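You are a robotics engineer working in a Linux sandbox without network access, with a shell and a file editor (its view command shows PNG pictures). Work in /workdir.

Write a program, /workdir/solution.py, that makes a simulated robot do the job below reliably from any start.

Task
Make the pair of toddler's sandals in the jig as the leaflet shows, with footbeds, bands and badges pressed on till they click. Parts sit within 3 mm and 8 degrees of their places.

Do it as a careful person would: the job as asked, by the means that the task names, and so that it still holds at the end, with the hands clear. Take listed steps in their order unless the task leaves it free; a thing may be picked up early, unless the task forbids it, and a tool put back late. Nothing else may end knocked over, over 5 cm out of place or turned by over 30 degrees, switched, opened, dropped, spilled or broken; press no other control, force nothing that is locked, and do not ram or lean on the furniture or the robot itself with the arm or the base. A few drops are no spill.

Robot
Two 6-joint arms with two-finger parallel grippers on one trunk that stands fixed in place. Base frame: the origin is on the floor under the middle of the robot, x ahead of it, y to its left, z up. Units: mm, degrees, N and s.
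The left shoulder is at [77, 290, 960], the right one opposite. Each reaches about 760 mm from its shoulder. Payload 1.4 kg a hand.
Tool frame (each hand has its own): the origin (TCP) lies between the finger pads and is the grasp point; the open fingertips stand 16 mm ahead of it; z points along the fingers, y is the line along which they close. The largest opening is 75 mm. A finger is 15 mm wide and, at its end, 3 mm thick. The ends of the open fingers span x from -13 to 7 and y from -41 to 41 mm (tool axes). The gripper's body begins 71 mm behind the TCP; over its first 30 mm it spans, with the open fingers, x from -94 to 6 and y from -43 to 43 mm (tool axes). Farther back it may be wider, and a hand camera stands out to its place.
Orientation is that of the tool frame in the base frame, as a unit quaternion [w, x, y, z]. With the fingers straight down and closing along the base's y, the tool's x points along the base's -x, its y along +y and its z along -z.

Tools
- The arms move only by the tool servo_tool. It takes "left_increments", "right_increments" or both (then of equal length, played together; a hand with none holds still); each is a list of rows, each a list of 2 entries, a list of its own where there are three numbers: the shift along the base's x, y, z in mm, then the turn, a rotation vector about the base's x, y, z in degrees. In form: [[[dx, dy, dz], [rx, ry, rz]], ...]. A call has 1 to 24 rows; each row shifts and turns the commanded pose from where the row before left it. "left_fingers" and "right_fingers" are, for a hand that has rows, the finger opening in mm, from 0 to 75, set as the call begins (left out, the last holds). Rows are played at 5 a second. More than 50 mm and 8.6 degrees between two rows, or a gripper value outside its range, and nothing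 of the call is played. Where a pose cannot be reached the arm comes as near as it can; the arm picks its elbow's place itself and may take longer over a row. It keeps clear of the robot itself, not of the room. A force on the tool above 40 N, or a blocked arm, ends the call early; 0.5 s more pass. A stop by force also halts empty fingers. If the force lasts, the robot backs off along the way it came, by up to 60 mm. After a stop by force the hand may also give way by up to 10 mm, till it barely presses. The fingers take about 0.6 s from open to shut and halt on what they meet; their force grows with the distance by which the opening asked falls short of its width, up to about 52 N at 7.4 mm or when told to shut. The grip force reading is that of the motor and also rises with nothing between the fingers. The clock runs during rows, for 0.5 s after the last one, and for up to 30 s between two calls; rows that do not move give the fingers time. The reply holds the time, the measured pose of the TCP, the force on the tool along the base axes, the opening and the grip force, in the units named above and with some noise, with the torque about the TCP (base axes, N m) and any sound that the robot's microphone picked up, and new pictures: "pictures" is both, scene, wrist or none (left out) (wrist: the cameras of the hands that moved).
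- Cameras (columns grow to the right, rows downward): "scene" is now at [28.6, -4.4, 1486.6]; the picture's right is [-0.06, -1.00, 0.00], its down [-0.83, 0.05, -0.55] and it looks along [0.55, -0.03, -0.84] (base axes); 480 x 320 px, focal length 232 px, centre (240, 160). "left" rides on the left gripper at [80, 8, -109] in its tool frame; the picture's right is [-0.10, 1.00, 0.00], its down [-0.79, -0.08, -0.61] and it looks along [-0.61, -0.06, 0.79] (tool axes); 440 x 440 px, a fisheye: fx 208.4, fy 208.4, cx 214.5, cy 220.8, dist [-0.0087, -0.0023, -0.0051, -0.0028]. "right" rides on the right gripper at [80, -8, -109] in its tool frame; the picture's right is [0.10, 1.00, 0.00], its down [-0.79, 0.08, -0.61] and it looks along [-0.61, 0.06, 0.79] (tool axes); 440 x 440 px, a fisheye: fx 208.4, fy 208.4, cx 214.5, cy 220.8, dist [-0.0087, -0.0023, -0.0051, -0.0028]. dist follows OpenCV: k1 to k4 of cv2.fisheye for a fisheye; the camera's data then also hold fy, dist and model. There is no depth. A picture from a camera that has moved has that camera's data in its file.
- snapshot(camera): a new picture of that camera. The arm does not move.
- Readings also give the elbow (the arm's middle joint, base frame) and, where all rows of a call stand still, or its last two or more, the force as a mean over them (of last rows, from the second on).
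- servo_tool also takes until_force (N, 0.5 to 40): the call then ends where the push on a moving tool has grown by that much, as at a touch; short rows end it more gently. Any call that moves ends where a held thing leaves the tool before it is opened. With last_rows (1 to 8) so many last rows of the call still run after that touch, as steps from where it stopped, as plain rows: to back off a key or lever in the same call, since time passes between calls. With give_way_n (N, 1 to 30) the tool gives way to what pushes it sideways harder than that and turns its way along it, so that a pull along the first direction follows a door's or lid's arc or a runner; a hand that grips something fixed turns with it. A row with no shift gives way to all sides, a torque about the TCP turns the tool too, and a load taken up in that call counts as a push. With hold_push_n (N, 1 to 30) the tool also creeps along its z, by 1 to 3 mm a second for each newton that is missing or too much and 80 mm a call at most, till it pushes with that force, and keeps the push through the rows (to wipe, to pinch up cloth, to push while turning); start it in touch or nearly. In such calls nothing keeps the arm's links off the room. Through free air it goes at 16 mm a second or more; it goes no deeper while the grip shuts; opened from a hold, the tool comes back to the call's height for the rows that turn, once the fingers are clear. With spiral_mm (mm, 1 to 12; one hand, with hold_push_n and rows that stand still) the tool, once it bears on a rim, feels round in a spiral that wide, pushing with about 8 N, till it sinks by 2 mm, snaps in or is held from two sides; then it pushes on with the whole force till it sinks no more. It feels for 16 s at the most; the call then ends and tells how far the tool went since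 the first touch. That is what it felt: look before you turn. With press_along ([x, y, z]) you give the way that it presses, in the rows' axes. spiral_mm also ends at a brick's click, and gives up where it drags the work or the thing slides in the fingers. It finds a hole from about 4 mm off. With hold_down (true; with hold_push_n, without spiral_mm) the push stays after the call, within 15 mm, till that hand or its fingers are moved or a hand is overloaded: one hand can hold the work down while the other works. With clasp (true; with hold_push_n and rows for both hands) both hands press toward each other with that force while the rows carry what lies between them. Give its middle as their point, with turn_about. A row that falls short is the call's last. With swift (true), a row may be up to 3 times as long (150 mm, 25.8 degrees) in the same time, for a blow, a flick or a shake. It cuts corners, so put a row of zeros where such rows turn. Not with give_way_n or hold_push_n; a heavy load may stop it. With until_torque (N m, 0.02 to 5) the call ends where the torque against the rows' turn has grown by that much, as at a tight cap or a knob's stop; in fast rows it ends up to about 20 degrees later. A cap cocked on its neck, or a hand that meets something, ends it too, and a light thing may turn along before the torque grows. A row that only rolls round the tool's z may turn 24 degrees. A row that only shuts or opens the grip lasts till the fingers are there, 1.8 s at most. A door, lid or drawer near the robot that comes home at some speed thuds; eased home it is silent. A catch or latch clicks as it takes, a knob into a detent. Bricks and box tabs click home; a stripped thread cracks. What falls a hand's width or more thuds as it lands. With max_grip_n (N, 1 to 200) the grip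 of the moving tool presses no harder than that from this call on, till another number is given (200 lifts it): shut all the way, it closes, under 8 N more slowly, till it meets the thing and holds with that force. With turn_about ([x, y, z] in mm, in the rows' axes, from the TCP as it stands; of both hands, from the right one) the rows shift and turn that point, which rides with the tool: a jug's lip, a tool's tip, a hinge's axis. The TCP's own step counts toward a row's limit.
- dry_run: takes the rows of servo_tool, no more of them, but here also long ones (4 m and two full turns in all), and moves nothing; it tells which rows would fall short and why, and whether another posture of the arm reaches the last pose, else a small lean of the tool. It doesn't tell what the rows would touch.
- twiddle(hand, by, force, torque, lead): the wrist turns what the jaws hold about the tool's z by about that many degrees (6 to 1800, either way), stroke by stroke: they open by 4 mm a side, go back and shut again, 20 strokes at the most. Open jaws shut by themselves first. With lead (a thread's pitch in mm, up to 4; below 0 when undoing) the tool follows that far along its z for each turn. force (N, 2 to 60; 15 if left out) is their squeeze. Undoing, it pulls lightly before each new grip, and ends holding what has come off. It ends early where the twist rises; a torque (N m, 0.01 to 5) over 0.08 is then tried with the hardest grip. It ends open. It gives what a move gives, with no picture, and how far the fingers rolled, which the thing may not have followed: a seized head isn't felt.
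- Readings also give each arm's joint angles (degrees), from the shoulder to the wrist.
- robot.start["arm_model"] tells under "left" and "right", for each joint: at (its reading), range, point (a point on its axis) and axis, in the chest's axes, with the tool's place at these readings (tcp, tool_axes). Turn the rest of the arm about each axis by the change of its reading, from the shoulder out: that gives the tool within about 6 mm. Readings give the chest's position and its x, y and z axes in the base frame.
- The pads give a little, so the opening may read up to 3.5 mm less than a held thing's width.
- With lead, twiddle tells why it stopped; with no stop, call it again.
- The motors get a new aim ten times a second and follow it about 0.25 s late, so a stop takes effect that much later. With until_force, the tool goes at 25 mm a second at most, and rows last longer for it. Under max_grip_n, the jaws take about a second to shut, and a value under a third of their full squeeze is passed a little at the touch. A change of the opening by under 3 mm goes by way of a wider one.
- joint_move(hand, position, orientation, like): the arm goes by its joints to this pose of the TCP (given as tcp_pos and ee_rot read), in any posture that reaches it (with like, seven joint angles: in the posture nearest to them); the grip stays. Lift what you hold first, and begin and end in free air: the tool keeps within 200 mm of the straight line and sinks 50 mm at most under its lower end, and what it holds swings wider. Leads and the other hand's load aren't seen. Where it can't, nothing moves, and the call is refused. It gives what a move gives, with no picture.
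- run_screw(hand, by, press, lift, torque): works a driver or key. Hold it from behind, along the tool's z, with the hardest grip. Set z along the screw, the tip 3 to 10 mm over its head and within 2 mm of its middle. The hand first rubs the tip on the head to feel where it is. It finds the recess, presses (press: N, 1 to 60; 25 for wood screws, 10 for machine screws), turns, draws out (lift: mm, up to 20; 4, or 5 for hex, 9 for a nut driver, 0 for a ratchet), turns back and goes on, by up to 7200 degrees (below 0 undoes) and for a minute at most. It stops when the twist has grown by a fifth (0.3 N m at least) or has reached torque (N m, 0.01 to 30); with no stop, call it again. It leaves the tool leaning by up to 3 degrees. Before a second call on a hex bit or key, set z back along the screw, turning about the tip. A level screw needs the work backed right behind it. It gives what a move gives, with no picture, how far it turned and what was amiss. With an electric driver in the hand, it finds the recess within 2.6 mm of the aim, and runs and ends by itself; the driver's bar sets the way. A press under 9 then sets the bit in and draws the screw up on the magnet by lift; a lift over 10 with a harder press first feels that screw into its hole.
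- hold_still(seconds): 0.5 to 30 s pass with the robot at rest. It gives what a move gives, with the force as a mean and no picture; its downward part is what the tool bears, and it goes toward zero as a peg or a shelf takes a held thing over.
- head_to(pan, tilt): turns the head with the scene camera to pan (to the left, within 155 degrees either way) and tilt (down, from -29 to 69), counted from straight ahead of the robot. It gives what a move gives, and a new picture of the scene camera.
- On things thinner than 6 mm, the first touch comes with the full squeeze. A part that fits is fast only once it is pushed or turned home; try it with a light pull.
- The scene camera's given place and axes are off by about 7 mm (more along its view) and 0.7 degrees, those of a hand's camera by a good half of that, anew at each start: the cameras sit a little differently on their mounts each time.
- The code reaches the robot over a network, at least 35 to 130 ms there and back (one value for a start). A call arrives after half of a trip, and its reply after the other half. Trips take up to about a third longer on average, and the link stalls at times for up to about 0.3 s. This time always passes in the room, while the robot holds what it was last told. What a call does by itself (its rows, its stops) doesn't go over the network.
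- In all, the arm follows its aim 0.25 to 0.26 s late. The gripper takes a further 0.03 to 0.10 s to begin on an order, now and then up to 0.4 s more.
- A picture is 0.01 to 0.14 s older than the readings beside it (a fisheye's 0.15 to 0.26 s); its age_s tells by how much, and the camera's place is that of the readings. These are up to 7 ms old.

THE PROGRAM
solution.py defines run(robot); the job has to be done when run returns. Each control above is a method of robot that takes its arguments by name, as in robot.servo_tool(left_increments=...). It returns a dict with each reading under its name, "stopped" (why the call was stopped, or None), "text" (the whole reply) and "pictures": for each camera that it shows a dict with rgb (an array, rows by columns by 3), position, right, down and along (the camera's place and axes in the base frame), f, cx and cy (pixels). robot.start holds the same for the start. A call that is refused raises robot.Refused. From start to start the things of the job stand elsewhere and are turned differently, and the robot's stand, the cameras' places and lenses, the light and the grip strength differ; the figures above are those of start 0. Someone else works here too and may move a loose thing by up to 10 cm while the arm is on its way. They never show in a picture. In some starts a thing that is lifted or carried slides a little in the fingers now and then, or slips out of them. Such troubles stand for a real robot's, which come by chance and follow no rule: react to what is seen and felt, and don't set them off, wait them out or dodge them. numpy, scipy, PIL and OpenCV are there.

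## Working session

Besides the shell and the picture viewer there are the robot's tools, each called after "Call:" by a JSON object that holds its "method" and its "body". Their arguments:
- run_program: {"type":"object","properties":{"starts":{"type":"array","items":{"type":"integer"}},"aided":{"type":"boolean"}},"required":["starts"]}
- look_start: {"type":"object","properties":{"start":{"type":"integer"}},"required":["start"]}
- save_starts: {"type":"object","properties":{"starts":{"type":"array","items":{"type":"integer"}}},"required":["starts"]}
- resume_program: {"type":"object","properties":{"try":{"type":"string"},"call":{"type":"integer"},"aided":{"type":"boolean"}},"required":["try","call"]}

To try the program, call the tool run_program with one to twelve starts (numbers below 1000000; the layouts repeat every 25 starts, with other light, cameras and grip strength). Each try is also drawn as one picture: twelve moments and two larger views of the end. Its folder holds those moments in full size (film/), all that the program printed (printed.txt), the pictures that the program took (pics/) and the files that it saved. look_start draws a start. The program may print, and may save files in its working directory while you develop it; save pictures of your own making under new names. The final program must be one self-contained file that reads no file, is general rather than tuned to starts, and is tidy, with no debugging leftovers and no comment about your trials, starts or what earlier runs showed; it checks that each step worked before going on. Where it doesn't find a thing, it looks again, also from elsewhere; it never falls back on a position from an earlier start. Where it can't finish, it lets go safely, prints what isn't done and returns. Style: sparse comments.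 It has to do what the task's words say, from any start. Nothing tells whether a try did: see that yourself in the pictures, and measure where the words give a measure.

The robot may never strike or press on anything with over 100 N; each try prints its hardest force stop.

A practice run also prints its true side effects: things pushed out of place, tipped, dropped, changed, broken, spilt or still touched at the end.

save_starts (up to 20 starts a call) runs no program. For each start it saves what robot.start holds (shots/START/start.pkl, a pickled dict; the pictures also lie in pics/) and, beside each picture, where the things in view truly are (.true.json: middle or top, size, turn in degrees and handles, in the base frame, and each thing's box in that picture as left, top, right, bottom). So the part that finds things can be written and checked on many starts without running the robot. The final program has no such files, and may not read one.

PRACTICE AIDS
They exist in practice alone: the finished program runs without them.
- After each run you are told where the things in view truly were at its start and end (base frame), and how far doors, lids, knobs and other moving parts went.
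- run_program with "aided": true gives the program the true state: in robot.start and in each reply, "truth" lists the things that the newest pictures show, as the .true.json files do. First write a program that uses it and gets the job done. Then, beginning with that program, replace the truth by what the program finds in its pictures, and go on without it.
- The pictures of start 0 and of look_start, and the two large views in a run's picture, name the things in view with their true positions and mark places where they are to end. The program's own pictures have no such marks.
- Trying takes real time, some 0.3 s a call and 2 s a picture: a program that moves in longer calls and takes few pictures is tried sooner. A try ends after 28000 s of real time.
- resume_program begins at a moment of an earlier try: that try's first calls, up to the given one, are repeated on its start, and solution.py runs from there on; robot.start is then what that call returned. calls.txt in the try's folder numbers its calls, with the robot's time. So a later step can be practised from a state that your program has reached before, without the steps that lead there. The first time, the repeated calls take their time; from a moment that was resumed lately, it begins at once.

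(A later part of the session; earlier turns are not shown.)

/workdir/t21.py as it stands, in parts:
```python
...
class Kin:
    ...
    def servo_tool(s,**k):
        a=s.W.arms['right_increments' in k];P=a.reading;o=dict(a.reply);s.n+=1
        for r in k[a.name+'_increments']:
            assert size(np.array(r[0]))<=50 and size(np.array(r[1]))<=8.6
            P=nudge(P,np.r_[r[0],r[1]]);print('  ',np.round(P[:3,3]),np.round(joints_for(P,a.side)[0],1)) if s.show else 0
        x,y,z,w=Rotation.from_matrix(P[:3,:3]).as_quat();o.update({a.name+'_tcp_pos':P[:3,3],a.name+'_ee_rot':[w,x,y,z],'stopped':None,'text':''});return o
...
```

View /workdir/v/b.png

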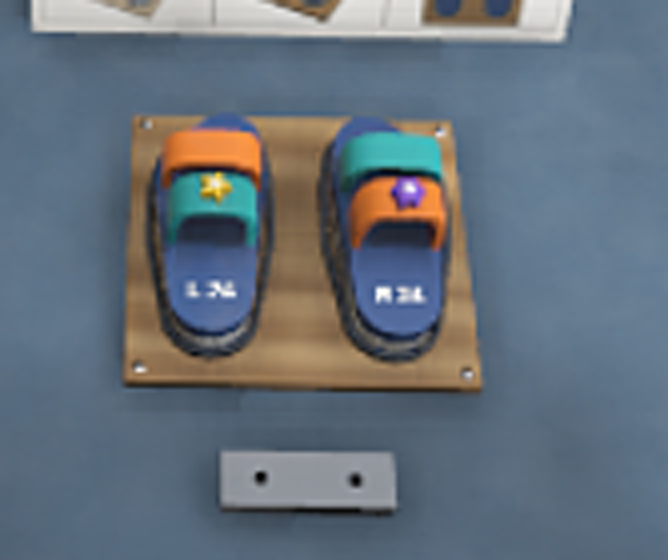

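View /workdir/v/a.png

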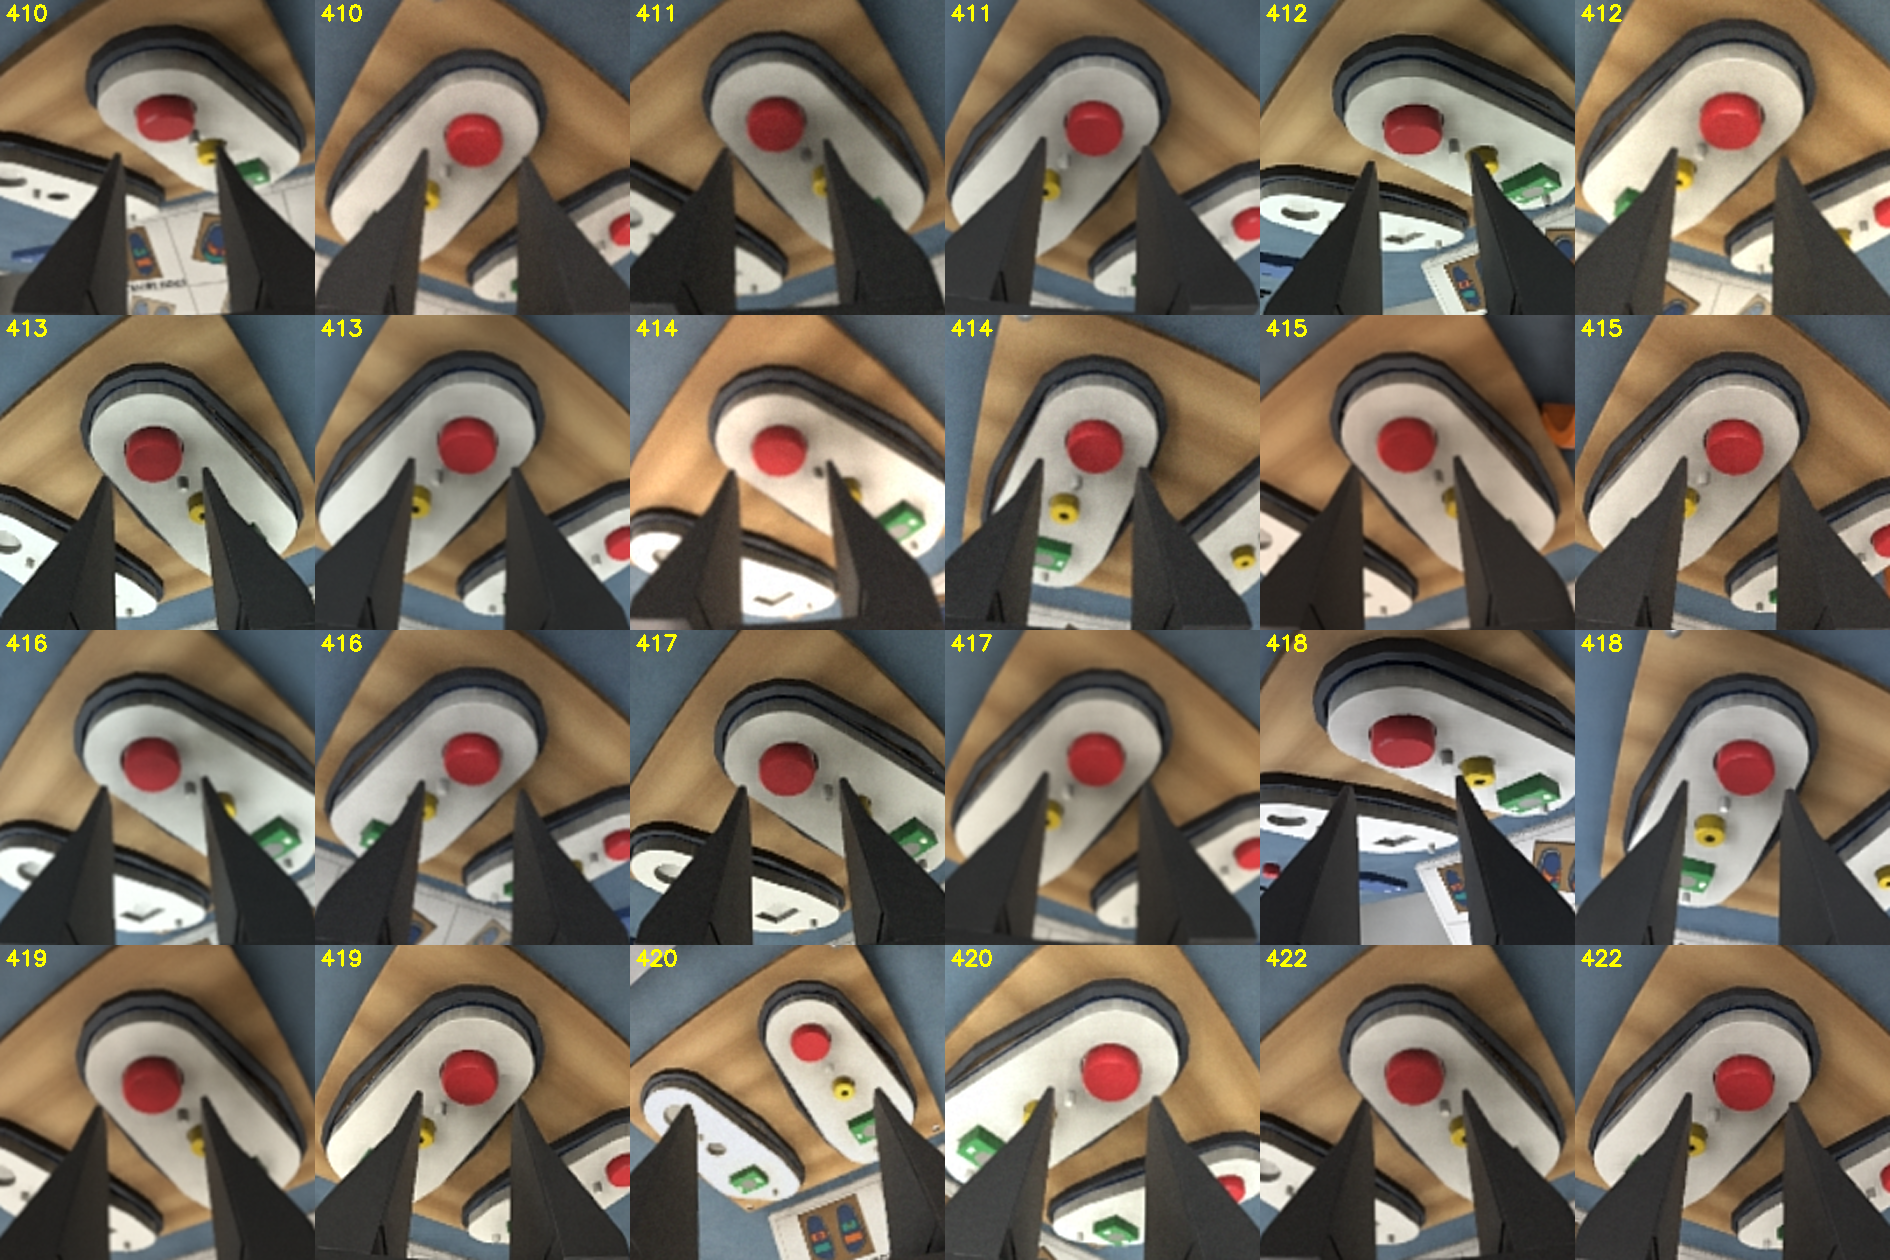

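```bash
cd /workdir; cat m1.py; ls runs/048_start418/pics | grep png | awk -F_ '$1>=415 && $1<=466' | tr '\n' ' '; sed -n 1788,2082p solution.py
```

```text
from dbg import *
import sys
run=sys.argv[1];ks=[int(a) for a in sys.argv[3:]];cols=int(sys.argv[2])
ims=[]
for k in ks:
    f=glob.glob(f'/workdir/runs/{run.replace("_","_start")}/pics/{k:03d}_*.png')[0]
    im=np.array(Image.open(f).convert('RGB'))
    if 'scene' not in f: im=np.ascontiguousarray(im[::-1,::-1])
    cv2.putText(im,os.path.basename(f),(4,18),0,.6,(255,255,0),2);ims.append(im)
tile(ims,cols)
421_left.png 425_right.png 427_right.png 434_right.png 436_right.png 444_right.png 447_left.png 450_left.png 458_left.png 460_left.png 466_left.png         for tries_left in (3, 2, 1, 0):
            arm.settle(piece.pose() @ G, 0.9)
            arm.play([STILL], width=0)
            # The arm may creep on while the fingers close.
            if not tries_left or size(gap(arm.tool(), piece.pose() @ G)[:3]) < (2.4 if piece.shape.small else 3.2):
                break
            arm.play([STILL], width=grasp.opening)
        if not -5 < arm.width - grasp.width < grasp.excess:
            arm.play([STILL], width=grasp.opening)
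            piece.lose()
            raise Trouble(f'the fingers missed the {piece.name}')
        # The pads centre the piece and square it up; it keeps its place along them.
        off = gap(pose(PINCH), inv(arm.tool()) @ piece.pose() @ G @ pose(PINCH)) * (1, 0, 1, 0, 1, 0)
        piece.locate(nudge(pose(PINCH), off) @ pose(-PINCH) @ inv(twin @ grasp.squared), IN_HAND, arm)
        arm.held, arm.holding, arm.grasp, arm.gripped = piece, arm.width, grasp, piece.base
        arm.shift((0, 0, 22))
        self.check_hold(arm)

    def check_hold(self, arm):
        piece = arm.held
        if arm.emptied():
            piece.lose()
            arm.held = None
            raise Trouble(f'the {piece.name} slipped out')

    def watch(self, arm, reaches=(5, 4, 3, 2, 2)):
        """Look at the held piece and at the work under it."""
        self.check_hold(arm)
        view = arm.snapshot()
        if arm.held:
            self.refit(arm, view, arm.held, SLIDE)
        self.register(arm, view, reaches)
        return view

    def release(self, arm):
        piece = arm.held
        piece.locate(piece.pose(), (1.5, 1.5, 1.5, 2, 2, 2))
        arm.held = None
        arm.play([STILL], width=arm.width + 14)
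        arm.shift((0, 0, put(piece.pose(), piece.shape.corners)[:, 2].max() + 16 - arm.tips()))

    def set_down(self, piece, spots):
        """Lay the held piece on the first of the spots that is free and within reach."""
        arm = piece.holder
        for spot in spots:
            def cheapest():
                return self.cheapest(arm, piece, spot, inv(piece.local()), min(arm.width + 14, 75), self.things([piece]), 2)

            if cheapest()[0] == np.inf:
                continue
            where = spot @ cheapest()[1]
            self.go(arm, lifted(where, 25) @ inv(piece.local()))
            self.notice(arm, self.watch(arm))
            if self.space(piece.shape, where, self.things([piece])) > 5 and cheapest()[0] < np.inf:
                arm.move(lifted(where, 6) @ inv(piece.local()), until_force=14)
                self.check_hold(arm)
                arm.feel_down(32)
                self.release(arm)
                if arm.grasp.turning or piece.shape.floor:
                    return piece.lose()
                return self.sight(piece, at(*piece.pose()[:2, 3], TABLE, heading(piece.pose())))
        piece.locate(arm.gripped, IN_HAND, arm)
        raise Trouble(f'there is no free spot for the {piece.name}')

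    def put_aside(self, arm):
        piece = arm.held
        turned = (self.righted(arm, piece, arm.grasp, station)[1] for station in self.stations(arm, piece))
        self.set_down(piece, turned if arm.grasp.turning else self.spots(piece))

    def drag(self, piece, arm, T, way, end):
        G = inv(piece.pose()) @ T
        self.approach(arm, piece, G, 34, 0)
        arm.move(lifted(piece.pose() @ G, 14), until_force=14)
        self.check_place(arm, arm.snapshot(), piece)
        arm.settle(lifted(piece.pose() @ G, 12), 1.6)
        # With the arm stretched out, friction swamps the force reading, so the fingers sink by a set way.
        arm.move(lifted(piece.pose() @ G, -2), pace=4)
        arm.shift(way - (0, 0, 1), pace=5, until_force=22)
        arm.shift((0, 0, 35))
        piece.lose()
        piece.last_seen = put(end, piece.shape.middle)

    def insert(self, piece):
        arm, clicks = piece.holder, self.clicks()

        def watch(*reaches):
            self.watch(arm, *reaches)
            if piece.share < 0.45:
                raise Trouble(f'the {piece.name} sits badly in the fingers')

        def cheapest():
            cost, twin = self.cheapest(arm, piece, piece.goal(), inv(piece.local()), min(arm.width + 14, 75),
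                                       self.things(piece.stack()), 1)
            if cost == np.inf:
                raise Trouble(f'the {piece.name} cannot be put in as it is held')
            return twin

        def target(height):
            return lifted(piece.goal() @ twin, height) @ inv(piece.local())

        def proud():
            """How far its highest corner stands above where it belongs."""
            corners = piece.shape.corners
            return (put(piece.pose(), corners) - put(piece.goal() @ twin, corners))[:, 2].max()

        def entered(aim, allowed):
            self.check_hold(arm)
            if not (piece.clicks or piece.shape.small):
                watch()
            off = gap(piece.goal(), piece.pose())[:2] - aim[:2]
            return self.clicks() > clicks or size(off) < 3.5 and proud() < np.clip(allowed, piece.entry - 4.5, piece.entry - 2.2)

        def peck(spiral):
            # A picture tells least along its line of sight, so that is where the piece is tried.
            ahead = unit((piece.centre() - arm.camera()[:3, 3]) * (1, 1, 0))
            for k, offset in enumerate(PECKS):
                arm.unload()
                arm.settle(pose(ahead * offset) @ target(piece.entry + 3), 0.7, point=piece.local()[:3, 3])
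                arm.feel_down(proud() + 18, stray=2.5)
                if entered(ahead * offset, 2.8 + k):
                    return True
            if spiral:
                arm.settle(target(piece.entry + 2), 1.0, point=piece.local()[:3, 3])
                arm.push(9, [STILL], spiral_mm=4)
                return entered(STILL, np.inf)

        twin = cheapest()
        self.go(arm, target(piece.entry + HOVER))
        watch((9, 6, 4, 3, 2, 2))
        for spiral in (False, False, True):
            twin = cheapest()
            arm.move(target(piece.entry + 6), until_force=14)
            watch()
            shown = piece.support.share or 0
            if peck(spiral):
                for twist in (0, 2.5, -2.5)[:1 if piece.shape.small else 3]:
                    if piece.clicks and self.clicks() <= clicks:
                        arm.push(16, [np.array([0, 0, 0, 0, 0, twist * k / 3]) for k in (1, 1, 1, -1, -1, -1)])
                return self.release(arm)
            arm.unload()
            arm.shift((0, 0, piece.entry + 8))
            watch()
            if shown > 0.6 and (piece.support.share or 0) < 0.3:
                # It sticks in its support and has lifted that along.
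                arm.feel_down(piece.entry + 26)
                return self.release(arm)
        raise Trouble(f'the {piece.name} does not go in')

    def inspect(self, piece):
        """How far the piece's corners are seen to be from their places."""
        for part in piece.stack()[1:-1]:
            self.belief.loosen(part.cells, (0.4, 0.4, 0.1, 0, 0, 0.25))
        view = self.watch(self.busy)
        piece.locate(piece.goal(), SEATED)
        piece.ground = None
        self.refit(self.busy, view, piece, (2, 2, 2, 3, 3, 3 * bool(piece.shape.period)))
        return piece.astray() + (0 if piece.share > 0.5 else np.inf)

    def press(self, piece):
        """Push a piece home with the shut fingertips."""
        clicks, things = self.clicks(), self.things(piece.stack())
        ways = sorted((self.pointing(put(piece.pose(), pad), things) for pad in piece.pads), key=lambda way: way[0])
        for arm, G in [(arm, inv(piece.pose()) @ T) for cost, arm, T in ways if cost < ways[0][0] + 2.5]:
            self.use(arm)
            self.go(arm, lifted(piece.pose() @ G, 20), width=0)
            self.watch(arm)
            arm.settle(lifted(piece.pose() @ G, 5), 1.0)
            arm.feel_down(28)
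            for options in ({'force': 16}, {'force': 24}) if piece.clicks else ({'force': 6, 'spiral_mm': 2},):
                if self.clicks() == clicks:
                    arm.push(**options)
            arm.shift((0, 0, 40), width=0)
            arm.play([STILL], width=60)
            if self.clicks() > clicks or not piece.clicks:
                return

    def fasten(self, last):
        """Press the piece, and others if a catch came undone, till each that should have clicked has."""
        pieces = [p for p in self.pieces[::-1] if p.clicks and (p.done or p is last)]
        lodged = self.inspect(last).mean() < last.entry - 2.5
        for piece in sorted(pieces, key=lambda p: p.side != last.side):
            if self.clicks() < len(pieces) and (lodged if piece is last else any(arm.popped for arm in self.arms)):
                self.press(piece)
                self.inspect(last)
        if self.clicks() < len(pieces):
            return False
        self.arms[0].clicks -= self.clicks() - len(pieces)
        for arm in self.arms:
            arm.popped = False
        if last.astray().max() > 2.5 or last.share < 0.5:
            last.locate(last.goal(), SEATED)
        return True

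    def bed(self, piece):
        """See that a piece without a catch lies home."""
        off = self.inspect(piece).max()
        if 3 < off < 15 and not piece.shape.small:
            self.press(piece)
            off = self.inspect(piece).max()
        return off < 3

    def secure(self, piece):
        piece.done = self.fasten(piece) if piece.clicks else self.bed(piece)
        piece.support.covered = piece.done and piece.shape.colour == 'blue'
        return piece.done

    def fetch(self, piece):
        """Take the piece up, or make it easier to take."""
        for self.margin in (5, 2.5, 1.2):
            plan = self.plan(piece)
            if self.margin == 5 and (not plan or len(self.failures) % 3 == 2):
                self.examine(piece)
                plan = self.plan(piece)
            plan = (piece, *plan) if plan else self.plan_room(piece)
            if plan:
                piece, arm, grasp, spot = plan
                self.pick(piece, arm, grasp)
                return spot is None or self.set_down(piece, [spot])
            stroke = self.plan_drag(piece)
            if stroke:
                return self.drag(piece, *stroke)
        raise Trouble(f'the {piece.name} is out of reach')

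    def advance(self, piece):
        """Take the next step that brings the piece nearer to its place."""
        for arm in self.arms:
            if arm.held and not (arm.held is piece and piece.shape.floor and arm.grasp.final):
                self.put_aside(arm)
        if piece.base is None:
            self.find(piece)
            if piece.astray().max() < 5 and self.secure(piece):
                return
        if piece.holder or self.fetch(piece):
            self.insert(piece)
            if not self.secure(piece):
                piece.lose()
                raise Trouble(f'the {piece.name} is not home')

    def recover(self):
        """Get the hands off the work."""
        for arm in self.arms:
            try:
                self.check_hold(arm)
                if arm.tips() < TABLE + 80:
                    arm.unload()
                    arm.shift((0, 0, 30))
            except Trouble as trouble:
                print(trouble)

    def persist(self, step, *details):
        """Take a step till it returns something true, getting clear after each trouble."""
        for _ in range(ATTEMPTS):
            try:
                if step(*details):
                    return
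            except (Trouble, ValueError, StopIteration, cv2.error) as trouble:
                print(trouble)
                self.failures += [(arm, arm.tool()) for arm in self.arms if arm is self.busy]
                self.recover()
        raise Trouble('that step keeps failing')

    def fit(self, piece):
        self.persist(lambda: self.advance(piece) or piece.done)
        self.failures.clear()

    def prepare(self):
        steps = [functools.partial(self.park, arm) for arm in self.arms] + [self.find_jig]
        steps += [functools.partial(step, arm) for step in (self.park, self.calibrate) for arm in self.arms[::-1]]
        for step in steps + [self.survey]:
            self.persist(lambda: step() or True)

    def finish(self):
        """Let go of whatever is still held and take both hands away."""
        self.recover()
        for arm in sorted(self.arms, key=lambda arm: arm is not self.busy):
            for step in (lambda: arm.held and self.put_aside(arm),
                         lambda: arm.held and arm.feel_down(arm.tips() - TABLE + 20),
                         lambda: arm.held and self.release(arm), lambda: self.park(arm)):
                try:
                    step()
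                except Exception as trouble:
                    print(trouble)


def run(robot):
    worker = Worker(robot)
    try:
        worker.prepare()
        for piece in worker.pieces:
            worker.fit(piece)
    except Exception as trouble:
        print(trouble)
    worker.finish()
    left = [piece.name for piece in worker.pieces if not piece.done]
    print('Not fitted: ' + (', '.join(left) or 'everything') if left or not worker.pieces else 'Both sandals are made.')
```

```bash
cd /workdir; ls runs/048_start418/pics | grep png | tail -50 | tr '\n' ' '; sed -n '/^class Arm/,/^class [B-Z]/p' solution.py | sed -n 1,260p
```

```text
365_right.png 374_right.png 383_right.png 385_right.png 391_right.png 393_right.png 398_right.png 401_left.png 404_left.png 411_left.png 413_left.png 421_left.png 425_right.png 427_right.png 434_right.png 436_right.png 444_right.png 447_left.png 450_left.png 458_left.png 460_left.png 466_left.png 469_right.png 471_right.png 478_right.png 480_right.png 485_right.png 487_right.png 489_right.png 491_right.png 494_right.png 496_right.png 498_right.png 502_right.png 504_right.png 508_right.png 510_right.png 515_right.png 517_right.png 522_right.png 525_right.png 529_right.png 534_right.png 536_right.png 544_right.png 546_right.png 550_right.png 555_right.png 558_right.png 564_right.png class Arm:
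    """One arm: its readings, the model of where its tool truly is, and its moves."""

    def __init__(self, robot, belief, name):
        self.robot, self.belief, self.name = robot, belief, name
        self.side = 1 if name == 'left' else -1
        self.pivot = EYE
        self.rest = hand_pose((270, 290, 1020), 0, 8) if self.side > 0 else hand_pose((230, -510, 1020), -45, 8)
        self.stand = belief.add((15, 15, 15, 1.2, 1.2, 2))
        self.zero = belief.add([2.2] * 6)
        self.sag = belief.add((0, 0.03, 0.03, 0.4, 0.4, 0), (0, 0.04, 0.04, 0.7, 0.7, 0))
        self.slack = belief.add([0.03], PLAY)
        self.local = belief.add(LOCAL_ERROR)
        self.mount = belief.add((3.1, 1.6, 3.7, 0.3, 0.3, 0.3))
        self.cells = np.r_[self.stand, self.zero, self.sag, self.slack, self.local]
        self.prior = belief.x[self.cells], np.sqrt(np.diag(belief.P)[self.cells])
        self.reading = self.held = self.holding = self.grasp = self.gripped = None
        self.trail, self.clicks, self.popped = 0.0, 0, False
        self.grey = 3 * robot.start['pictures'][name]['rgb'][BODY_PATCH].mean(axis=(0, 1))
        self.read(robot.start)

    def forget(self):
        """Drop what was learnt about the arm's errors."""
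        self.belief.reset(self.cells, self.prior[1], self.prior[0])

    def read(self, reply):
        w, x, y, z = reply[self.name + '_ee_rot']
        T = pose(reply[self.name + '_tcp_pos'], np.degrees(Rotation.from_quat([x, y, z, w]).as_rotvec()))
        q = joints_for(T, self.side)[0]
        if self.reading is not None:
            moved = gap(self.reading, T)
            self.belief.fade(self.local, np.exp(-size(moved[:3]) / 300 - size(moved[3:]) / 60 - 0.01), LOCAL_ERROR)
            # The first joint has play: the link trails its motor.
            self.trail = np.clip(self.trail - (q[0] - self.q[0]) / PLAY, -1, 1)
        self.reply, self.reading, self.q = reply, T, q
        self.load = weight_torques(q, self.side)
        self.force = np.array(reply[self.name + '_force'])
        self.width = reply[self.name + '_width']

    def listen(self, reply):
        """Count the catches that are heard to take, less those that come undone."""
        sounds = str(reply.get('heard'))
        self.clicks += sounds.count('snap') + sounds.count('click') - sounds.count('pop')
        self.popped |= 'pop' in sounds

    def world(self, x):
        return nudge(self.pivot, x[self.stand]) @ inv(self.pivot)

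    def tool(self, x=None):
        x = self.belief.x if x is None else x
        q = self.q + x[self.zero] + x[self.sag] * self.load
        q[:1] += x[self.slack] * self.trail
        return nudge(self.world(x) @ chain(q, self.side)[-1], x[self.local])

    def tips(self, x=None):
        """The height of the fingertips."""
        return put(self.tool(x), TIP_CORNERS)[:, 2].min()

    def camera(self, x=None):
        x = self.belief.x if x is None else x
        return self.tool(x) @ nudge(MOUNT[self.side], x[self.mount])

    def bearing(self, point):
        return np.degrees(np.arctan2(point[1] - 300 * self.side, point[0] - 60))

    def posed(self, q):
        other = copy.copy(self)
        other.q, other.load = q, weight_torques(q, self.side)
        return other

    def joints(self, T):
        """The joint readings at which the tool truly is at T, and the span of the arm there."""
        x = self.belief.x
        q, span = joints_for(inv(self.world(x)) @ T, self.side)
        return q - x[self.zero] - x[self.sag] * weight_torques(q, self.side), span

    def follows(self, P, margin=2.0):
        """Whether a command is within the joints' ranges and clear of the robot's own platform."""
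        q, span = joints_for(P, self.side)
        if span > 514 - margin or np.any((q < JOINT_RANGE[:, 0] + margin) | (q > JOINT_RANGE[:, 1] - margin)):
            return False
        x, y, z = put(P, hand_points(75)).T
        return not np.any((x < 166 + margin) & (np.abs(y) < 450) & (z < 858) | (np.hypot(x - 60, np.abs(y) - 300) < 82))

    def reaches(self, T, margin=4.0):
        return joints_for(T, self.side)[1] < 545 and self.follows(self.command(T), margin)

    def doubt(self, T):
        """How much a picture taken at T would tell about the arm's errors."""
        J = self.belief.twists(self.posed(self.joints(T)[0]).camera, np.r_[self.stand, self.zero, self.sag, self.mount])
        J = np.vstack([J[:3] * 280, J[3:] + np.cross(J[:3].T, T[:3, 3]).T])
        return np.linalg.slogdet(np.eye(6) + J @ self.belief.P @ J.T)[1]

    def command(self, T):
        """The pose that the readings show while the tool truly is at T."""
        q = joints_for(T, self.side)[0]
        return chain(q, self.side)[-1] @ inv(self.posed(q).tool()) @ T

    def play(self, rows, width=None, **options):
        """Play rows of shifts and turns; returns why the robot stopped them, or None."""
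        if width is not None:
            options[self.name + '_fingers'] = float(np.clip(width, 0, 75))
        for k in range(0, len(rows), 24):
            options[self.name + '_increments'] = [[row[:3].tolist(), row[3:].tolist()] for row in rows[k:k + 24]]
            try:
                reply = self.robot.servo_tool(**options)
            except self.robot.Refused as refusal:
                raise Trouble(f'the {self.name} arm refused a move: {refusal}') from None
            self.read(reply)
            self.listen(reply)
            if reply['stopped'] or 'out of reach' in reply['text']:
                return reply['stopped'] or 'out of reach'
        return None

    def shift(self, step, pace=25.0, rest=2, **options):
        step = np.r_[step, np.zeros(6 - len(step))]
        count = int(max(size(step[:3]) / pace, size(step[3:]) / 7)) + 1
        return self.play([step / count] * count + [STILL] * rest, **options)

    def step_to(self, T):
        """The change of the command that brings the tool to T, play and the command's lead included."""
        now, goal = self.joints(self.tool())[0], self.joints(T)[0]
        if abs(goal[0] - now[0]) > 0.03:
            goal[0] += self.belief.x[self.slack][0] * (self.trail + np.sign(goal[0] - now[0]))
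        return gap(chain(now, self.side)[-1], chain(goal, self.side)[-1])

    def move(self, T, **options):
        return self.shift(self.step_to(T), **options)

    def settle(self, T, within, point=(0, 0, 0)):
        """Creep until a point that rides on the tool is where it would be with the tool at T.

        The joints stick and slip, so each small step lands a little differently.
        """
        for k in range(10):
            miss = put(T, point) - put(self.tool(), point)
            if max(size(miss[:2]), abs(miss[2]) / 2, size(gap(self.tool(), T)[3:]) / 1.3) < within * (1 + k / 10):
                return
            if size(miss) > 25 or self.shift(self.step_to(T) * (0.75 if size(miss) < 3 else 1)):
                raise Trouble(f'the {self.name} arm met something')

    def eased(self, T, rise, clear):
        """A pose near T at its safe height, leaned or drawn in or out till the arm can have it."""
        outward = unit(np.r_[T[:2, 3] - (60, 300 * self.side), 0])
        for shift, lean in DETOURS:
            P = nudge(T, np.r_[outward * shift, np.cross(outward, UP) * lean])
            P = lifted(P, rise(P))
            if self.reaches(P, 3) and clear(P):
                return P
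        return lifted(T, rise(T))

    def travel(self, T, rise, clear, **options):
        """Up to the safe height, across in joint space, and down to T."""
        last = self.joints(T)[0]
        count = int(max(np.abs(last - self.q).max() / 3, size(gap(self.tool(), T)[:3]) / 10)) + 1
        joints = np.linspace(self.q, last, count + 1)
        way = [self.eased(self.posed(q).tool(), rise, clear) for q in joints]
        heights = np.array([P[2, 3] for P in way])
        safe = ndimage.maximum_filter1d(heights, 5)
        safe[[0, -1]] = np.maximum(safe[[0, -1]], (self.tool()[2, 3], T[2, 3]))
        way = [lifted(P, more) for P, more in zip(way, safe - heights)]
        path = [self.reading] + [self.command(P) for P in way + [T]]
        steps = np.array([gap(A, B) for A, B in zip(path, path[1:])])
        # The big joints go gently and slow down before they stop, or the links would swing on past the goal.
        speed = np.minimum((0.5 + 0.4 * np.abs(joints[1:] - last))[:, :3] * (1, 2, 2), JOINT_PACE)
        turn = np.r_[0, (np.abs(np.diff(joints[:, :3], axis=0)) / speed).max(axis=1), 0]
        time = np.r_[0, np.cumsum(np.max([size(steps[:, :3]) / (20 if self.held else 40), size(steps[:, 3:]) / 8, turn], axis=0))]
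        places = np.interp(np.linspace(0, time[-1], int(time[-1]) + 2), time, np.arange(len(path)))
        path = [nudge(path[k], steps[k] * (place - k)) for place in places for k in [min(int(place), len(steps) - 1)]]
        stopped = self.play([gap(A, B) for A, B in zip(path, path[1:])] + [STILL] * 3, **options)
        if stopped or size(gap(self.tool(), T)[:3]) > 30:
            raise Trouble(f'the {self.name} arm did not get to its goal: {stopped or "it was held back"}')

    def emptied(self):
        """Whether the fingers have lost what they held."""
        return self.held is not None and self.width < self.holding - 7

    def feel_down(self, depth, stray=np.inf):
        """Sink slowly by at most that depth; returns whether the tool met something.

        The joints' friction can stop a move as well, so only a second stop at one height counts.
        """
        start, last, clicks = self.reading[:3, 3], np.inf, self.clicks
        for force in (6, 9, 9, 10, 11, 12):
            stopped = self.shift((0, 0, start[2] - depth - self.reading[2, 3]), pace=1.5, rest=0, until_force=force)
            if not stopped or self.emptied():
                return False
            if last - self.reading[2, 3] < 1.2 or self.clicks > clicks or size(self.reading[:2, 3] - start[:2]) > stray:
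                break
            last = self.reading[2, 3]
        return True

    def push(self, force, rows=(STILL,) * 3, **options):
        """Keep pushing down with that force while the rows are played."""
        self.play(rows, hold_push_n=force, press_along=[0, 0, -1], **options)

    def unload(self):
        for _ in range(5):
            if self.force[2] > 5:
                self.shift((0, 0, (self.force[2] - 2) / 2))

    def snapshot(self):
        reply = self.robot.snapshot(camera=self.name)
        self.listen(reply)
        picture = reply['pictures'][self.name]
        self.grey += picture['rgb'][BODY_PATCH].mean(axis=(0, 1))
        view = View(picture, self.grey)
        view.T = self.camera()
        return view

    def solids(self):
        T = self.tool()
        return [(prism, T) for prism in gripper_shape(self.width)]


def track(arm, view, parts, others=(), reaches=(6, 4, 3, 2, 2), fingers=False, guess=None):
    """Fit the parts' edges to the view, update the belief and note the share found of each part."""
    belief = arm.belief
    prior, P = belief.x.copy(), belief.P
    if guess is not None:
        belief.x = guess
    camera = belief.twists(arm.camera, np.r_[arm.cells, arm.mount])
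    items = [(part.shape.colour, 1.5 if part.shape.small else 0.25, part.pose, part.twists() - camera) for part in parts]
    if fingers:
        items.append(('dark', 0.2, arm.tool, belief.twists(arm.tool, arm.cells) - camera))
    gripper = gripper_shape(arm.width)
    for k, reach in enumerate(reaches):
        view.T = arm.camera()
        if k % 2 == 0:
            solids = {p: (p.shape, p.pose()) for p in (*parts, *others) if p.shape is not PLATE}
            hand = [(prism, arm.tool()) for prism in gripper]
            edges = [visible_edges(view, part.shape, part.pose(), hand + [s for p, s in solids.items() if p is not part])
                     for part in parts] + [finger_edges(arm.width)] * fingers
        H, b, shares = np.zeros_like(P), np.zeros_like(prior), []
        for (colour, blur, where, J), found in zip(items, edges):
            info, pull, share = edge_terms(view, colour, blur, where(), found, reach)
            H += J.T @ info @ J
            b += J.T @ pull
            shares.append(share)
        after = np.linalg.solve(np.eye(len(P)) + P @ H, P)
        belief.x = prior + after @ (b + H @ (belief.x - prior))
    belief.P = (after + after.T) / 2
    view.T = arm.camera()
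    for part, share, found in zip(parts, shares, edges):
        part.share, part.extent = share, found[-1].sum()


# ---------------------------------------------------------------- the parts list

LEANS = (12, 20, 4, 28, -5, 34, 40, 45, -14, 49, -24, 55, -33, 61, 67)
Grip = collections.namedtuple('Grip', 'x y yaw width tips final skew', defaults=[True, 0])


class Grasp:
```

```bash
cd /workdir; python3 m1.py 048_418 4 469 471 478 480 485 487 489 491 494 496 498 502; cat runs/048_start418/printed.txt; sed -n 388,432p runs/048_start418/calls.txt | tr '\n' ';'; grep -n "sdf\|def " dbg.py | head -20
```

```text
the left sole is not where it was
the fingers met something beside the right high band
the fingers met something beside the right high band
the fingers met something beside the right high band
the fingers met something beside the right high band
Both sandals are made.
388 734.6 s servo_tool;389 734.8 s snapshot;390 736.2 s servo_tool;391 737.4 s servo_tool;392 738.6 s servo_tool;393 739.8 s servo_tool;394 743.5 s servo_tool;395 744.5 s servo_tool;396 745.9 s servo_tool;397 746.0 s snapshot;398 751.7 s servo_tool;399 755.1 s servo_tool;400 755.2 s snapshot;401 757.1 s servo_tool;402 757.2 s snapshot;403 758.5 s servo_tool;404 761.1 s servo_tool;405 762.3 s servo_tool;406 763.8 s servo_tool;407 765.0 s servo_tool;408 770.5 s servo_tool;409 772.3 s servo_tool;410 772.5 s snapshot;411 774.5 s servo_tool;412 774.6 s snapshot;413 776.1 s servo_tool;414 777.3 s servo_tool;415 780.7 s servo_tool;416 782.1 s servo_tool;417 783.7 s servo_tool;418 783.8 s snapshot;419 789.1 s servo_tool;420 793.7 s servo_tool;421 794.0 s snapshot;422 796.0 s servo_tool;423 796.1 s snapshot;424 797.4 s servo_tool;425 798.6 s servo_tool;426 800.2 s servo_tool;427 801.6 s servo_tool;428 804.9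 s servo_tool;429 805.0 s snapshot;430 806.9 s servo_tool;431 807.0 s snapshot;432 808.2 s servo_tool;7:def tile(ims,cols,out='/workdir/v/a.png'):
12:def overlay(arm,view,parts,k=2,fingers=False,others=()):
25:    def __init__(s,start):s.start=start
26:    def snapshot(s,camera):return s.start
30:    def __init__(s,r):s.base=0;s.r=r;s.start=r.start;s.Refused=r.Refused;s.n=0;s.f=open('log.pk','wb');pickle.dump(('start',{},r.start),s.f)
31:    def __getattr__(s,n):
32:        def f(**k):
39:    def save(s):s.f.close()
40:def truth_of(o):
42:def report(B,start):
52:    def __init__(s,L):s.L=L;s.start=L[0][2];s.i=0;s.Refused=RuntimeError
53:    def __getattr__(s,n):
54:        def f(**k):
60:def dump(W,r,tag):
63:        def persistent_id(s,o):
70:def load(path,r):
72:        def persistent_load(s,k):return r if k=='robot' else getattr(core,k)
74:def wire(view,items,k=4,half=70,centre=None):
82:def scene_wire(W,arm,view,k=4,half=70):
89:def read_log(run):
```

View /workdir/v/a.png

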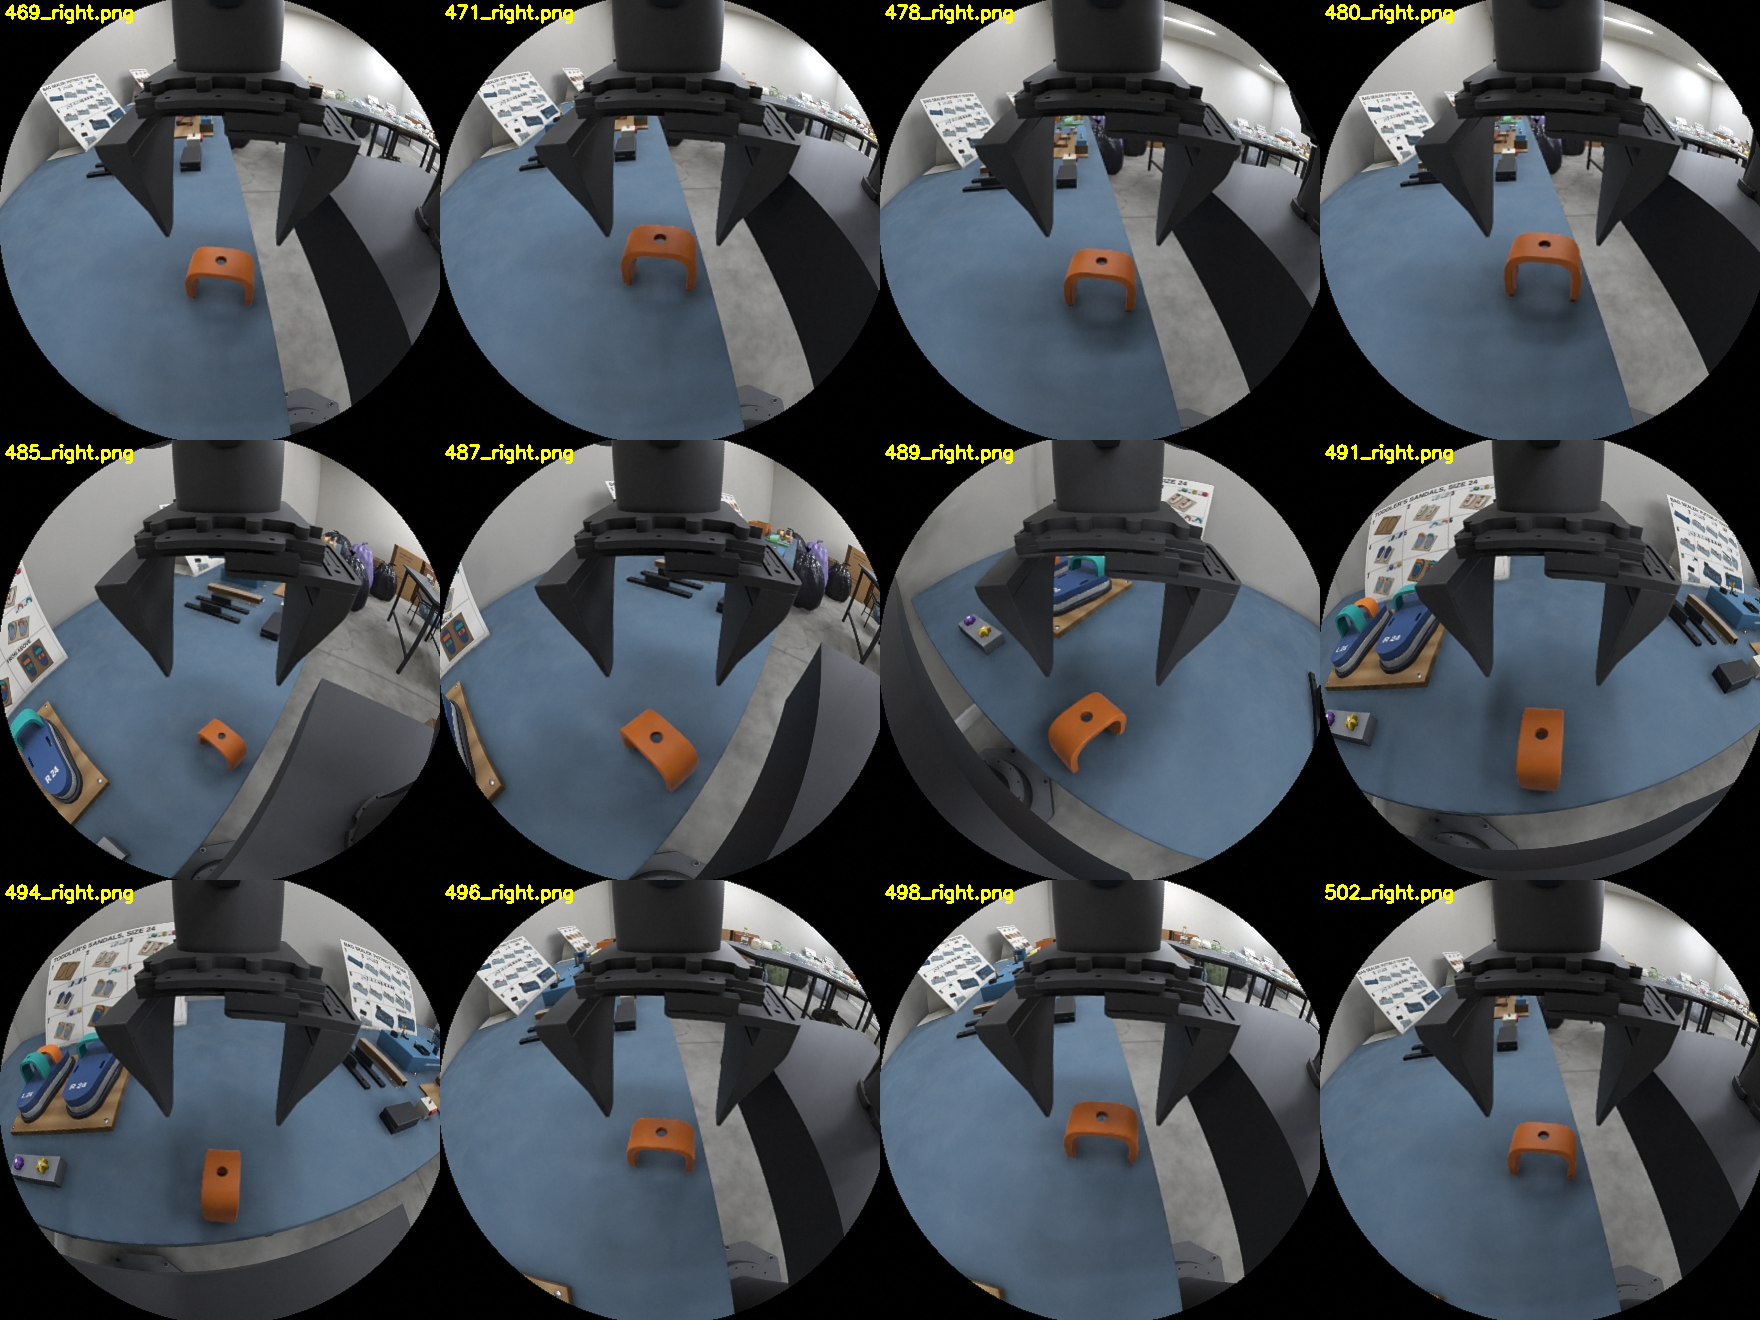

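```bash
cd /workdir; cat > solution.py <<'E'
import numpy as np
def run(robot):
    def show(t,r): print(t,r['right_tcp_pos'],r['right_force'],r['right_torque'],r['right_joint angles'] if 'right_joint angles' in r else '',r['stopped'])
    show('start',robot.start); print(robot.start['text'][:900])
    Z=[[0,0,0],[0,0,0]]
    for k in range(3):
        r=robot.servo_tool(right_increments=[[[0,0,-3],[0,0,0]],Z,Z],until_force=14); show(k,r)
    for k in range(2):
        r=robot.servo_tool(right_increments=[[[0,0,14],[0,0,0]],Z,Z]); show('up',r)
        r=robot.servo_tool(right_increments=[[[0,0,-14],[0,0,0]],Z,Z],until_force=14); show('down',r)
E
```

```text
(no output)
```

Call:
{"method": "resume_program", "body": {"try": "048_start418", "call": 425}}

```text
start 418: the program ran to its end; ended at 808 s after 7 calls; force stops 0; side effects: none; picture: runs/049_start418/film.png
truly, at the start (base frame, mm): left sandal sole middle [467.0, 67.0, 752.0], turned 100.0 degrees; heel cushion middle [658.0, 145.0, 748.0], turned -65.0 degrees; squeaker middle [332.0, 111.0, 748.0], turned 70.0 degrees; light module middle [633.0, 342.0, 748.0], turned -71.0 degrees; right sandal sole middle [481.0, -310.0, 752.0], turned 92.0 degrees; heel cushion middle [466.0, -430.0, 748.0], turned 0.0 degrees; squeaker middle [350.0, -447.0, 748.0], turned 83.0 degrees; light module middle [318.0, -366.0, 748.0], turned 29.0 degrees; left sandal footbed middle [470.0, 249.0, 747.0], turned -75.0 degrees; orange low sandal band middle [347.0, 381.0, 763.0], turned -177.0 degrees; teal high sandal band middle [295.0, 260.0, 769.0], turned 99.0 degrees; yellow star badge middle [265.0, -131.0, 759.0], turned -90.0 degrees; right sandal footbed middle [646.0, -444.0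, 747.0], turned 76.0 degrees; teal low sandal band middle [289.0, -230.0, 763.0], turned 58.0 degrees; orange high sandal band middle [237.0, -350.0, 769.0], turned -12.0 degrees; purple flower badge middle [265.0, -70.0, 759.0], turned -90.0 degrees
truly, at the end (base frame, mm): left sandal sole middle [442.0, -38.0, 764.0], turned -90.0 degrees; heel cushion middle [387.0, -39.0, 771.0], turned -95.0 degrees; squeaker middle [433.0, -38.0, 771.0], turned 71.0 degrees; light module middle [479.0, -38.0, 771.0], turned -90.0 degrees; right sandal sole middle [441.0, -162.0, 764.0], turned -91.0 degrees; heel cushion middle [385.0, -161.0, 771.0], turned 29.0 degrees; squeaker middle [432.0, -162.0, 771.0], turned 127.0 degrees; light module middle [478.0, -163.0, 771.0], turned 89.0 degrees; left sandal footbed middle [442.0, -38.0, 777.0], turned -90.0 degrees; orange low sandal band middle [476.0, -38.0, 796.0], turned 90.0 degrees; teal high sandal band middle [432.0, -38.0, 802.0], turned 90.0 degrees; yellow star badge middle [265.0, -131.0, 759.0], turned -90.0 degrees; right sandal footbed middle [441.0, -162.0, 777.0], turned -90.0 degrees; teal low sandal band middle [476.0, -162.0, 796.0], turned 90.0 degrees; orange high sandal band middle [237.0, -350.0, 769.0], turned -12.0 degrees; purple flower badge middle [265.0, -70.0, 759.0], turned -90.0 degrees
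start [237.1, -346.8, 816.0] [-0.6, 0.9, -0.8] [0.0, -0.01, -0.02] [-17.3, -7.4, 0.0, 150.5, 35.2, 102.1, 83.1] None
time_s: 798.6
left_tcp_pos: [274.2, 311.3, 1019.7]
left_ee_rot: [0.072, -0.11, 0.991, 0.011]
left_force: [1.2, 0.3, 0.2]
left_mean force: [1.33, -0.04, 0.23]
left_torque: [0.04, -0.03, 0.01]
left_width: 72.5
left_gripper_force: 0.2
left_joint angles: [-3.6, -9.8, 0.0, 103.6, 78.1, 91.6, 9.0]
left_elbow: [35.1, 298.0, 1219.9]
right_tcp_pos: [237.1, -346.8, 816.0]
right_ee_rot: [0.069, 0.765, 0.635, -0.081]
right_force: [-0.6, 0.9, -0.8]
right_mean force: [-0.72, 0.01, -0.88]
right_torque: [0.0, -0.01, -0.02]
right_width: 75.1
right_gripper_force: 0.1
right_joint angles: [-17.3, -7.4, 0.0, 150.5, 35.2, 102.1, 83.1]
right_elbow: [46.9, -296.0, 1222.0]
right joints allow a turn about the tool's z of: [20.0, -190.0]
chest position: [0.0, 0.1, 959.8]
chest axes: [[1.0, 0.0, 0.0], [0.0, 1.0, 0.0], [0.0, 0.0, 1.0]]
head pan, tilt: [1.0, 62.0]
0 [237.0, -346.9, 813.4] [0.6, 0.8, 0.3] [0.0, 0.03, -0.01] [-17.3, -7.0, 0.0, 150.9, 34.3, 102.1, 83.1] None
1 [237.3, -347.3, 811.4] [-0.6, 0.1, 0.5] [0.0, 0.03, 0.03] [-17.4, -6.5, 0.0, 151.2, 33.5, 102.1, 83.1] None
2 [237.8, -348.6, 808.3] [0.8, 0.5, 0.2] [0.04, 0.01, -0.02] [-17.7, -5.6, 0.0, 151.4, 32.4, 102.1, 82.9] None
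up [239.1, -349.5, 821.3] [0.0, -0.4, -2.5] [0.0, 0.0, 0.0] [-17.9, -7.9, 0.0, 149.4, 36.6, 102.1, 82.7] None
down [239.0, -348.9, 808.0] [0.0, 0.6, 1.0] [-0.01, -0.02, 0.04] [-17.6, -5.2, 0.0, 151.1, 32.3, 102.1, 82.7] None
up [238.6, -349.4, 820.5] [0.3, 1.1, -1.9] [0.03, -0.01, -0.02] [-17.8, -8.0, 0.0, 149.7, 36.4, 102.1, 82.7] None
down [237.4, -347.3, 808.9] [-0.1, 0.3, 1.4] [0.03, 0.01, 0.01] [-17.3, -5.8, 0.0, 151.3, 32.7, 102.1, 82.8] None
```

```bash
cd /workdir; cp sol_final_047.py solution.py
```

```text
(no output)
```

```bash
cd /workdir; cat > solution.py <<'E'
import numpy as np
def run(robot):
    def show(t,r): print(t,r['right_tcp_pos'],r['right_force'],r['right_torque'],r['right_joint angles'] if 'right_joint angles' in r else '',r['stopped'])
    show('start',robot.start); print([l for l in robot.start['text'].split('\n') if not l.startswith('left')])
    Z=[[0,0,0],[0,0,0]]
    for k in range(3):
        r=robot.servo_tool(right_increments=[[[0,0,-2],[0,0,0]],Z,Z],until_force=14); show(k,r); print([l for l in r['text'].split('\n') if ':' not in l[:22] or 'reach' in l or 'short' in l])
    r=robot.dry_run(right_increments=[[[0,0,-5],[0,0,0]]]*3); print(r['text'])
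E
```

```text
(no output)
```

Call:
{"method": "resume_program", "body": {"try": "048_start418", "call": 426}}

```text
start 418: the program ran to its end; ended at 804 s after 4 calls; force stops 0; side effects: none; picture: runs/050_start418/film.png
truly, at the start (base frame, mm): left sandal sole middle [467.0, 67.0, 752.0], turned 100.0 degrees; heel cushion middle [658.0, 145.0, 748.0], turned -65.0 degrees; squeaker middle [332.0, 111.0, 748.0], turned 70.0 degrees; light module middle [633.0, 342.0, 748.0], turned -71.0 degrees; right sandal sole middle [481.0, -310.0, 752.0], turned 92.0 degrees; heel cushion middle [466.0, -430.0, 748.0], turned 0.0 degrees; squeaker middle [350.0, -447.0, 748.0], turned 83.0 degrees; light module middle [318.0, -366.0, 748.0], turned 29.0 degrees; left sandal footbed middle [470.0, 249.0, 747.0], turned -75.0 degrees; orange low sandal band middle [347.0, 381.0, 763.0], turned -177.0 degrees; teal high sandal band middle [295.0, 260.0, 769.0], turned 99.0 degrees; yellow star badge middle [265.0, -131.0, 759.0], turned -90.0 degrees; right sandal footbed middle [646.0, -444.0, 747.0], turned 76.0 degrees; teal low sandal band middle [289.0, -230.0, 763.0], turned 58.0 degrees; orange high sandal band middle [237.0, -350.0, 769.0], turned -12.0 degrees; purple flower badge middle [265.0, -70.0, 759.0], turned -90.0 degrees
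truly, at the end (base frame, mm): left sandal sole middle [442.0, -38.0, 764.0], turned -90.0 degrees; right sandal sole middle [441.0, -162.0, 764.0], turned -91.0 degrees; left sandal footbed middle [442.0, -38.0, 777.0], turned -90.0 degrees; orange low sandal band middle [476.0, -38.0, 796.0], turned 90.0 degrees; teal high sandal band middle [432.0, -38.0, 802.0], turned 90.0 degrees; yellow star badge middle [265.0, -131.0, 759.0], turned -90.0 degrees; right sandal footbed middle [441.0, -162.0, 777.0], turned -90.0 degrees; teal low sandal band middle [476.0, -162.0, 796.0], turned 90.0 degrees; orange high sandal band middle [237.0, -350.0, 769.0], turned -12.0 degrees; purple flower badge middle [265.0, -70.0, 759.0], turned -90.0 degrees; sealer handle middle [280.0, -650.0, 751.0], turned -90.0 degrees; clamp strip middle [440.0, -627.0, 753.0], turned 0.0 degrees; clamp strip middle [440.0, -675.0, 753.0], turned 0.0 degrees; timer module middle [277.0, -750.0, 757.0], turned -90.0 degrees; glass cloth cover middle [440.0, -745.0, 749.0], turned 0.0 degrees
start [236.9, -347.1, 792.5] [0.6, 0.3, 1.2] [0.03, 0.04, 0.0] [-17.4, -2.3, 0.0, 153.4, 27.1, 102.1, 83.1] None
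['time_s: 800.2', 'right_tcp_pos: [236.9, -347.1, 792.5]', 'right_ee_rot: [0.071, 0.765, 0.635, -0.08]', 'right_force: [0.6, 0.3, 1.2]', 'right_torque: [0.03, 0.04, 0.0]', 'right_width: 75.1', 'right_gripper_force: 0.1', 'right_joint angles: [-17.4, -2.3, 0.0, 153.4, 27.1, 102.1, 83.1]', 'right_elbow: [68.8, -303.0, 1223.9]', "right hand out of reach, approached as far as the arm can: row 2 (row 2: the arm would meet the robot's body; short by 14.0 mm and 0.0 degrees)", "right joints allow a turn about the tool's z of: [0.0, -190.0]", 'chest position: [0.0, 0.1, 959.8]', 'chest axes: [[1.0, 0.0, 0.0], [0.0, 1.0, 0.0], [0.0, 0.0, 1.0]]', 'head pan, tilt: [1.0, 62.0]']
0 [236.8, -347.1, 792.5] [0.6, -0.1, 1.5] [0.03, 0.01, 0.01] [-17.4, -2.3, 0.0, 153.4, 27.1, 102.1, 83.1] None
["right joints allow a turn about the tool's z of: [0.0, -190.0]"]
1 [236.8, -347.1, 792.4] [-0.7, -0.2, 1.1] [0.0, 0.03, -0.02] [-17.4, -2.3, 0.0, 153.4, 27.1, 102.1, 83.1] None
["right joints allow a turn about the tool's z of: [0.0, -190.0]"]
2 [236.7, -347.1, 792.4] [-1.0, 0.2, 1.6] [0.07, 0.02, -0.01] [-17.4, -2.3, 0.0, 153.4, 27.1, 102.1, 83.1] None
["right joints allow a turn about the tool's z of: [0.0, -190.0]"]
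right hand would fall short: row 1, 2, 3 (row 1: the arm would meet the robot's body; short by 5.0 mm and 0.0 degrees; no clear posture reaches the last pose from here; it does with the tool turned by [3.0, 14.0, -3.0] degrees about the base axes)
```

```bash
cd /workdir; cp sol_final_047.py solution.py
```

```text
(no output)
```

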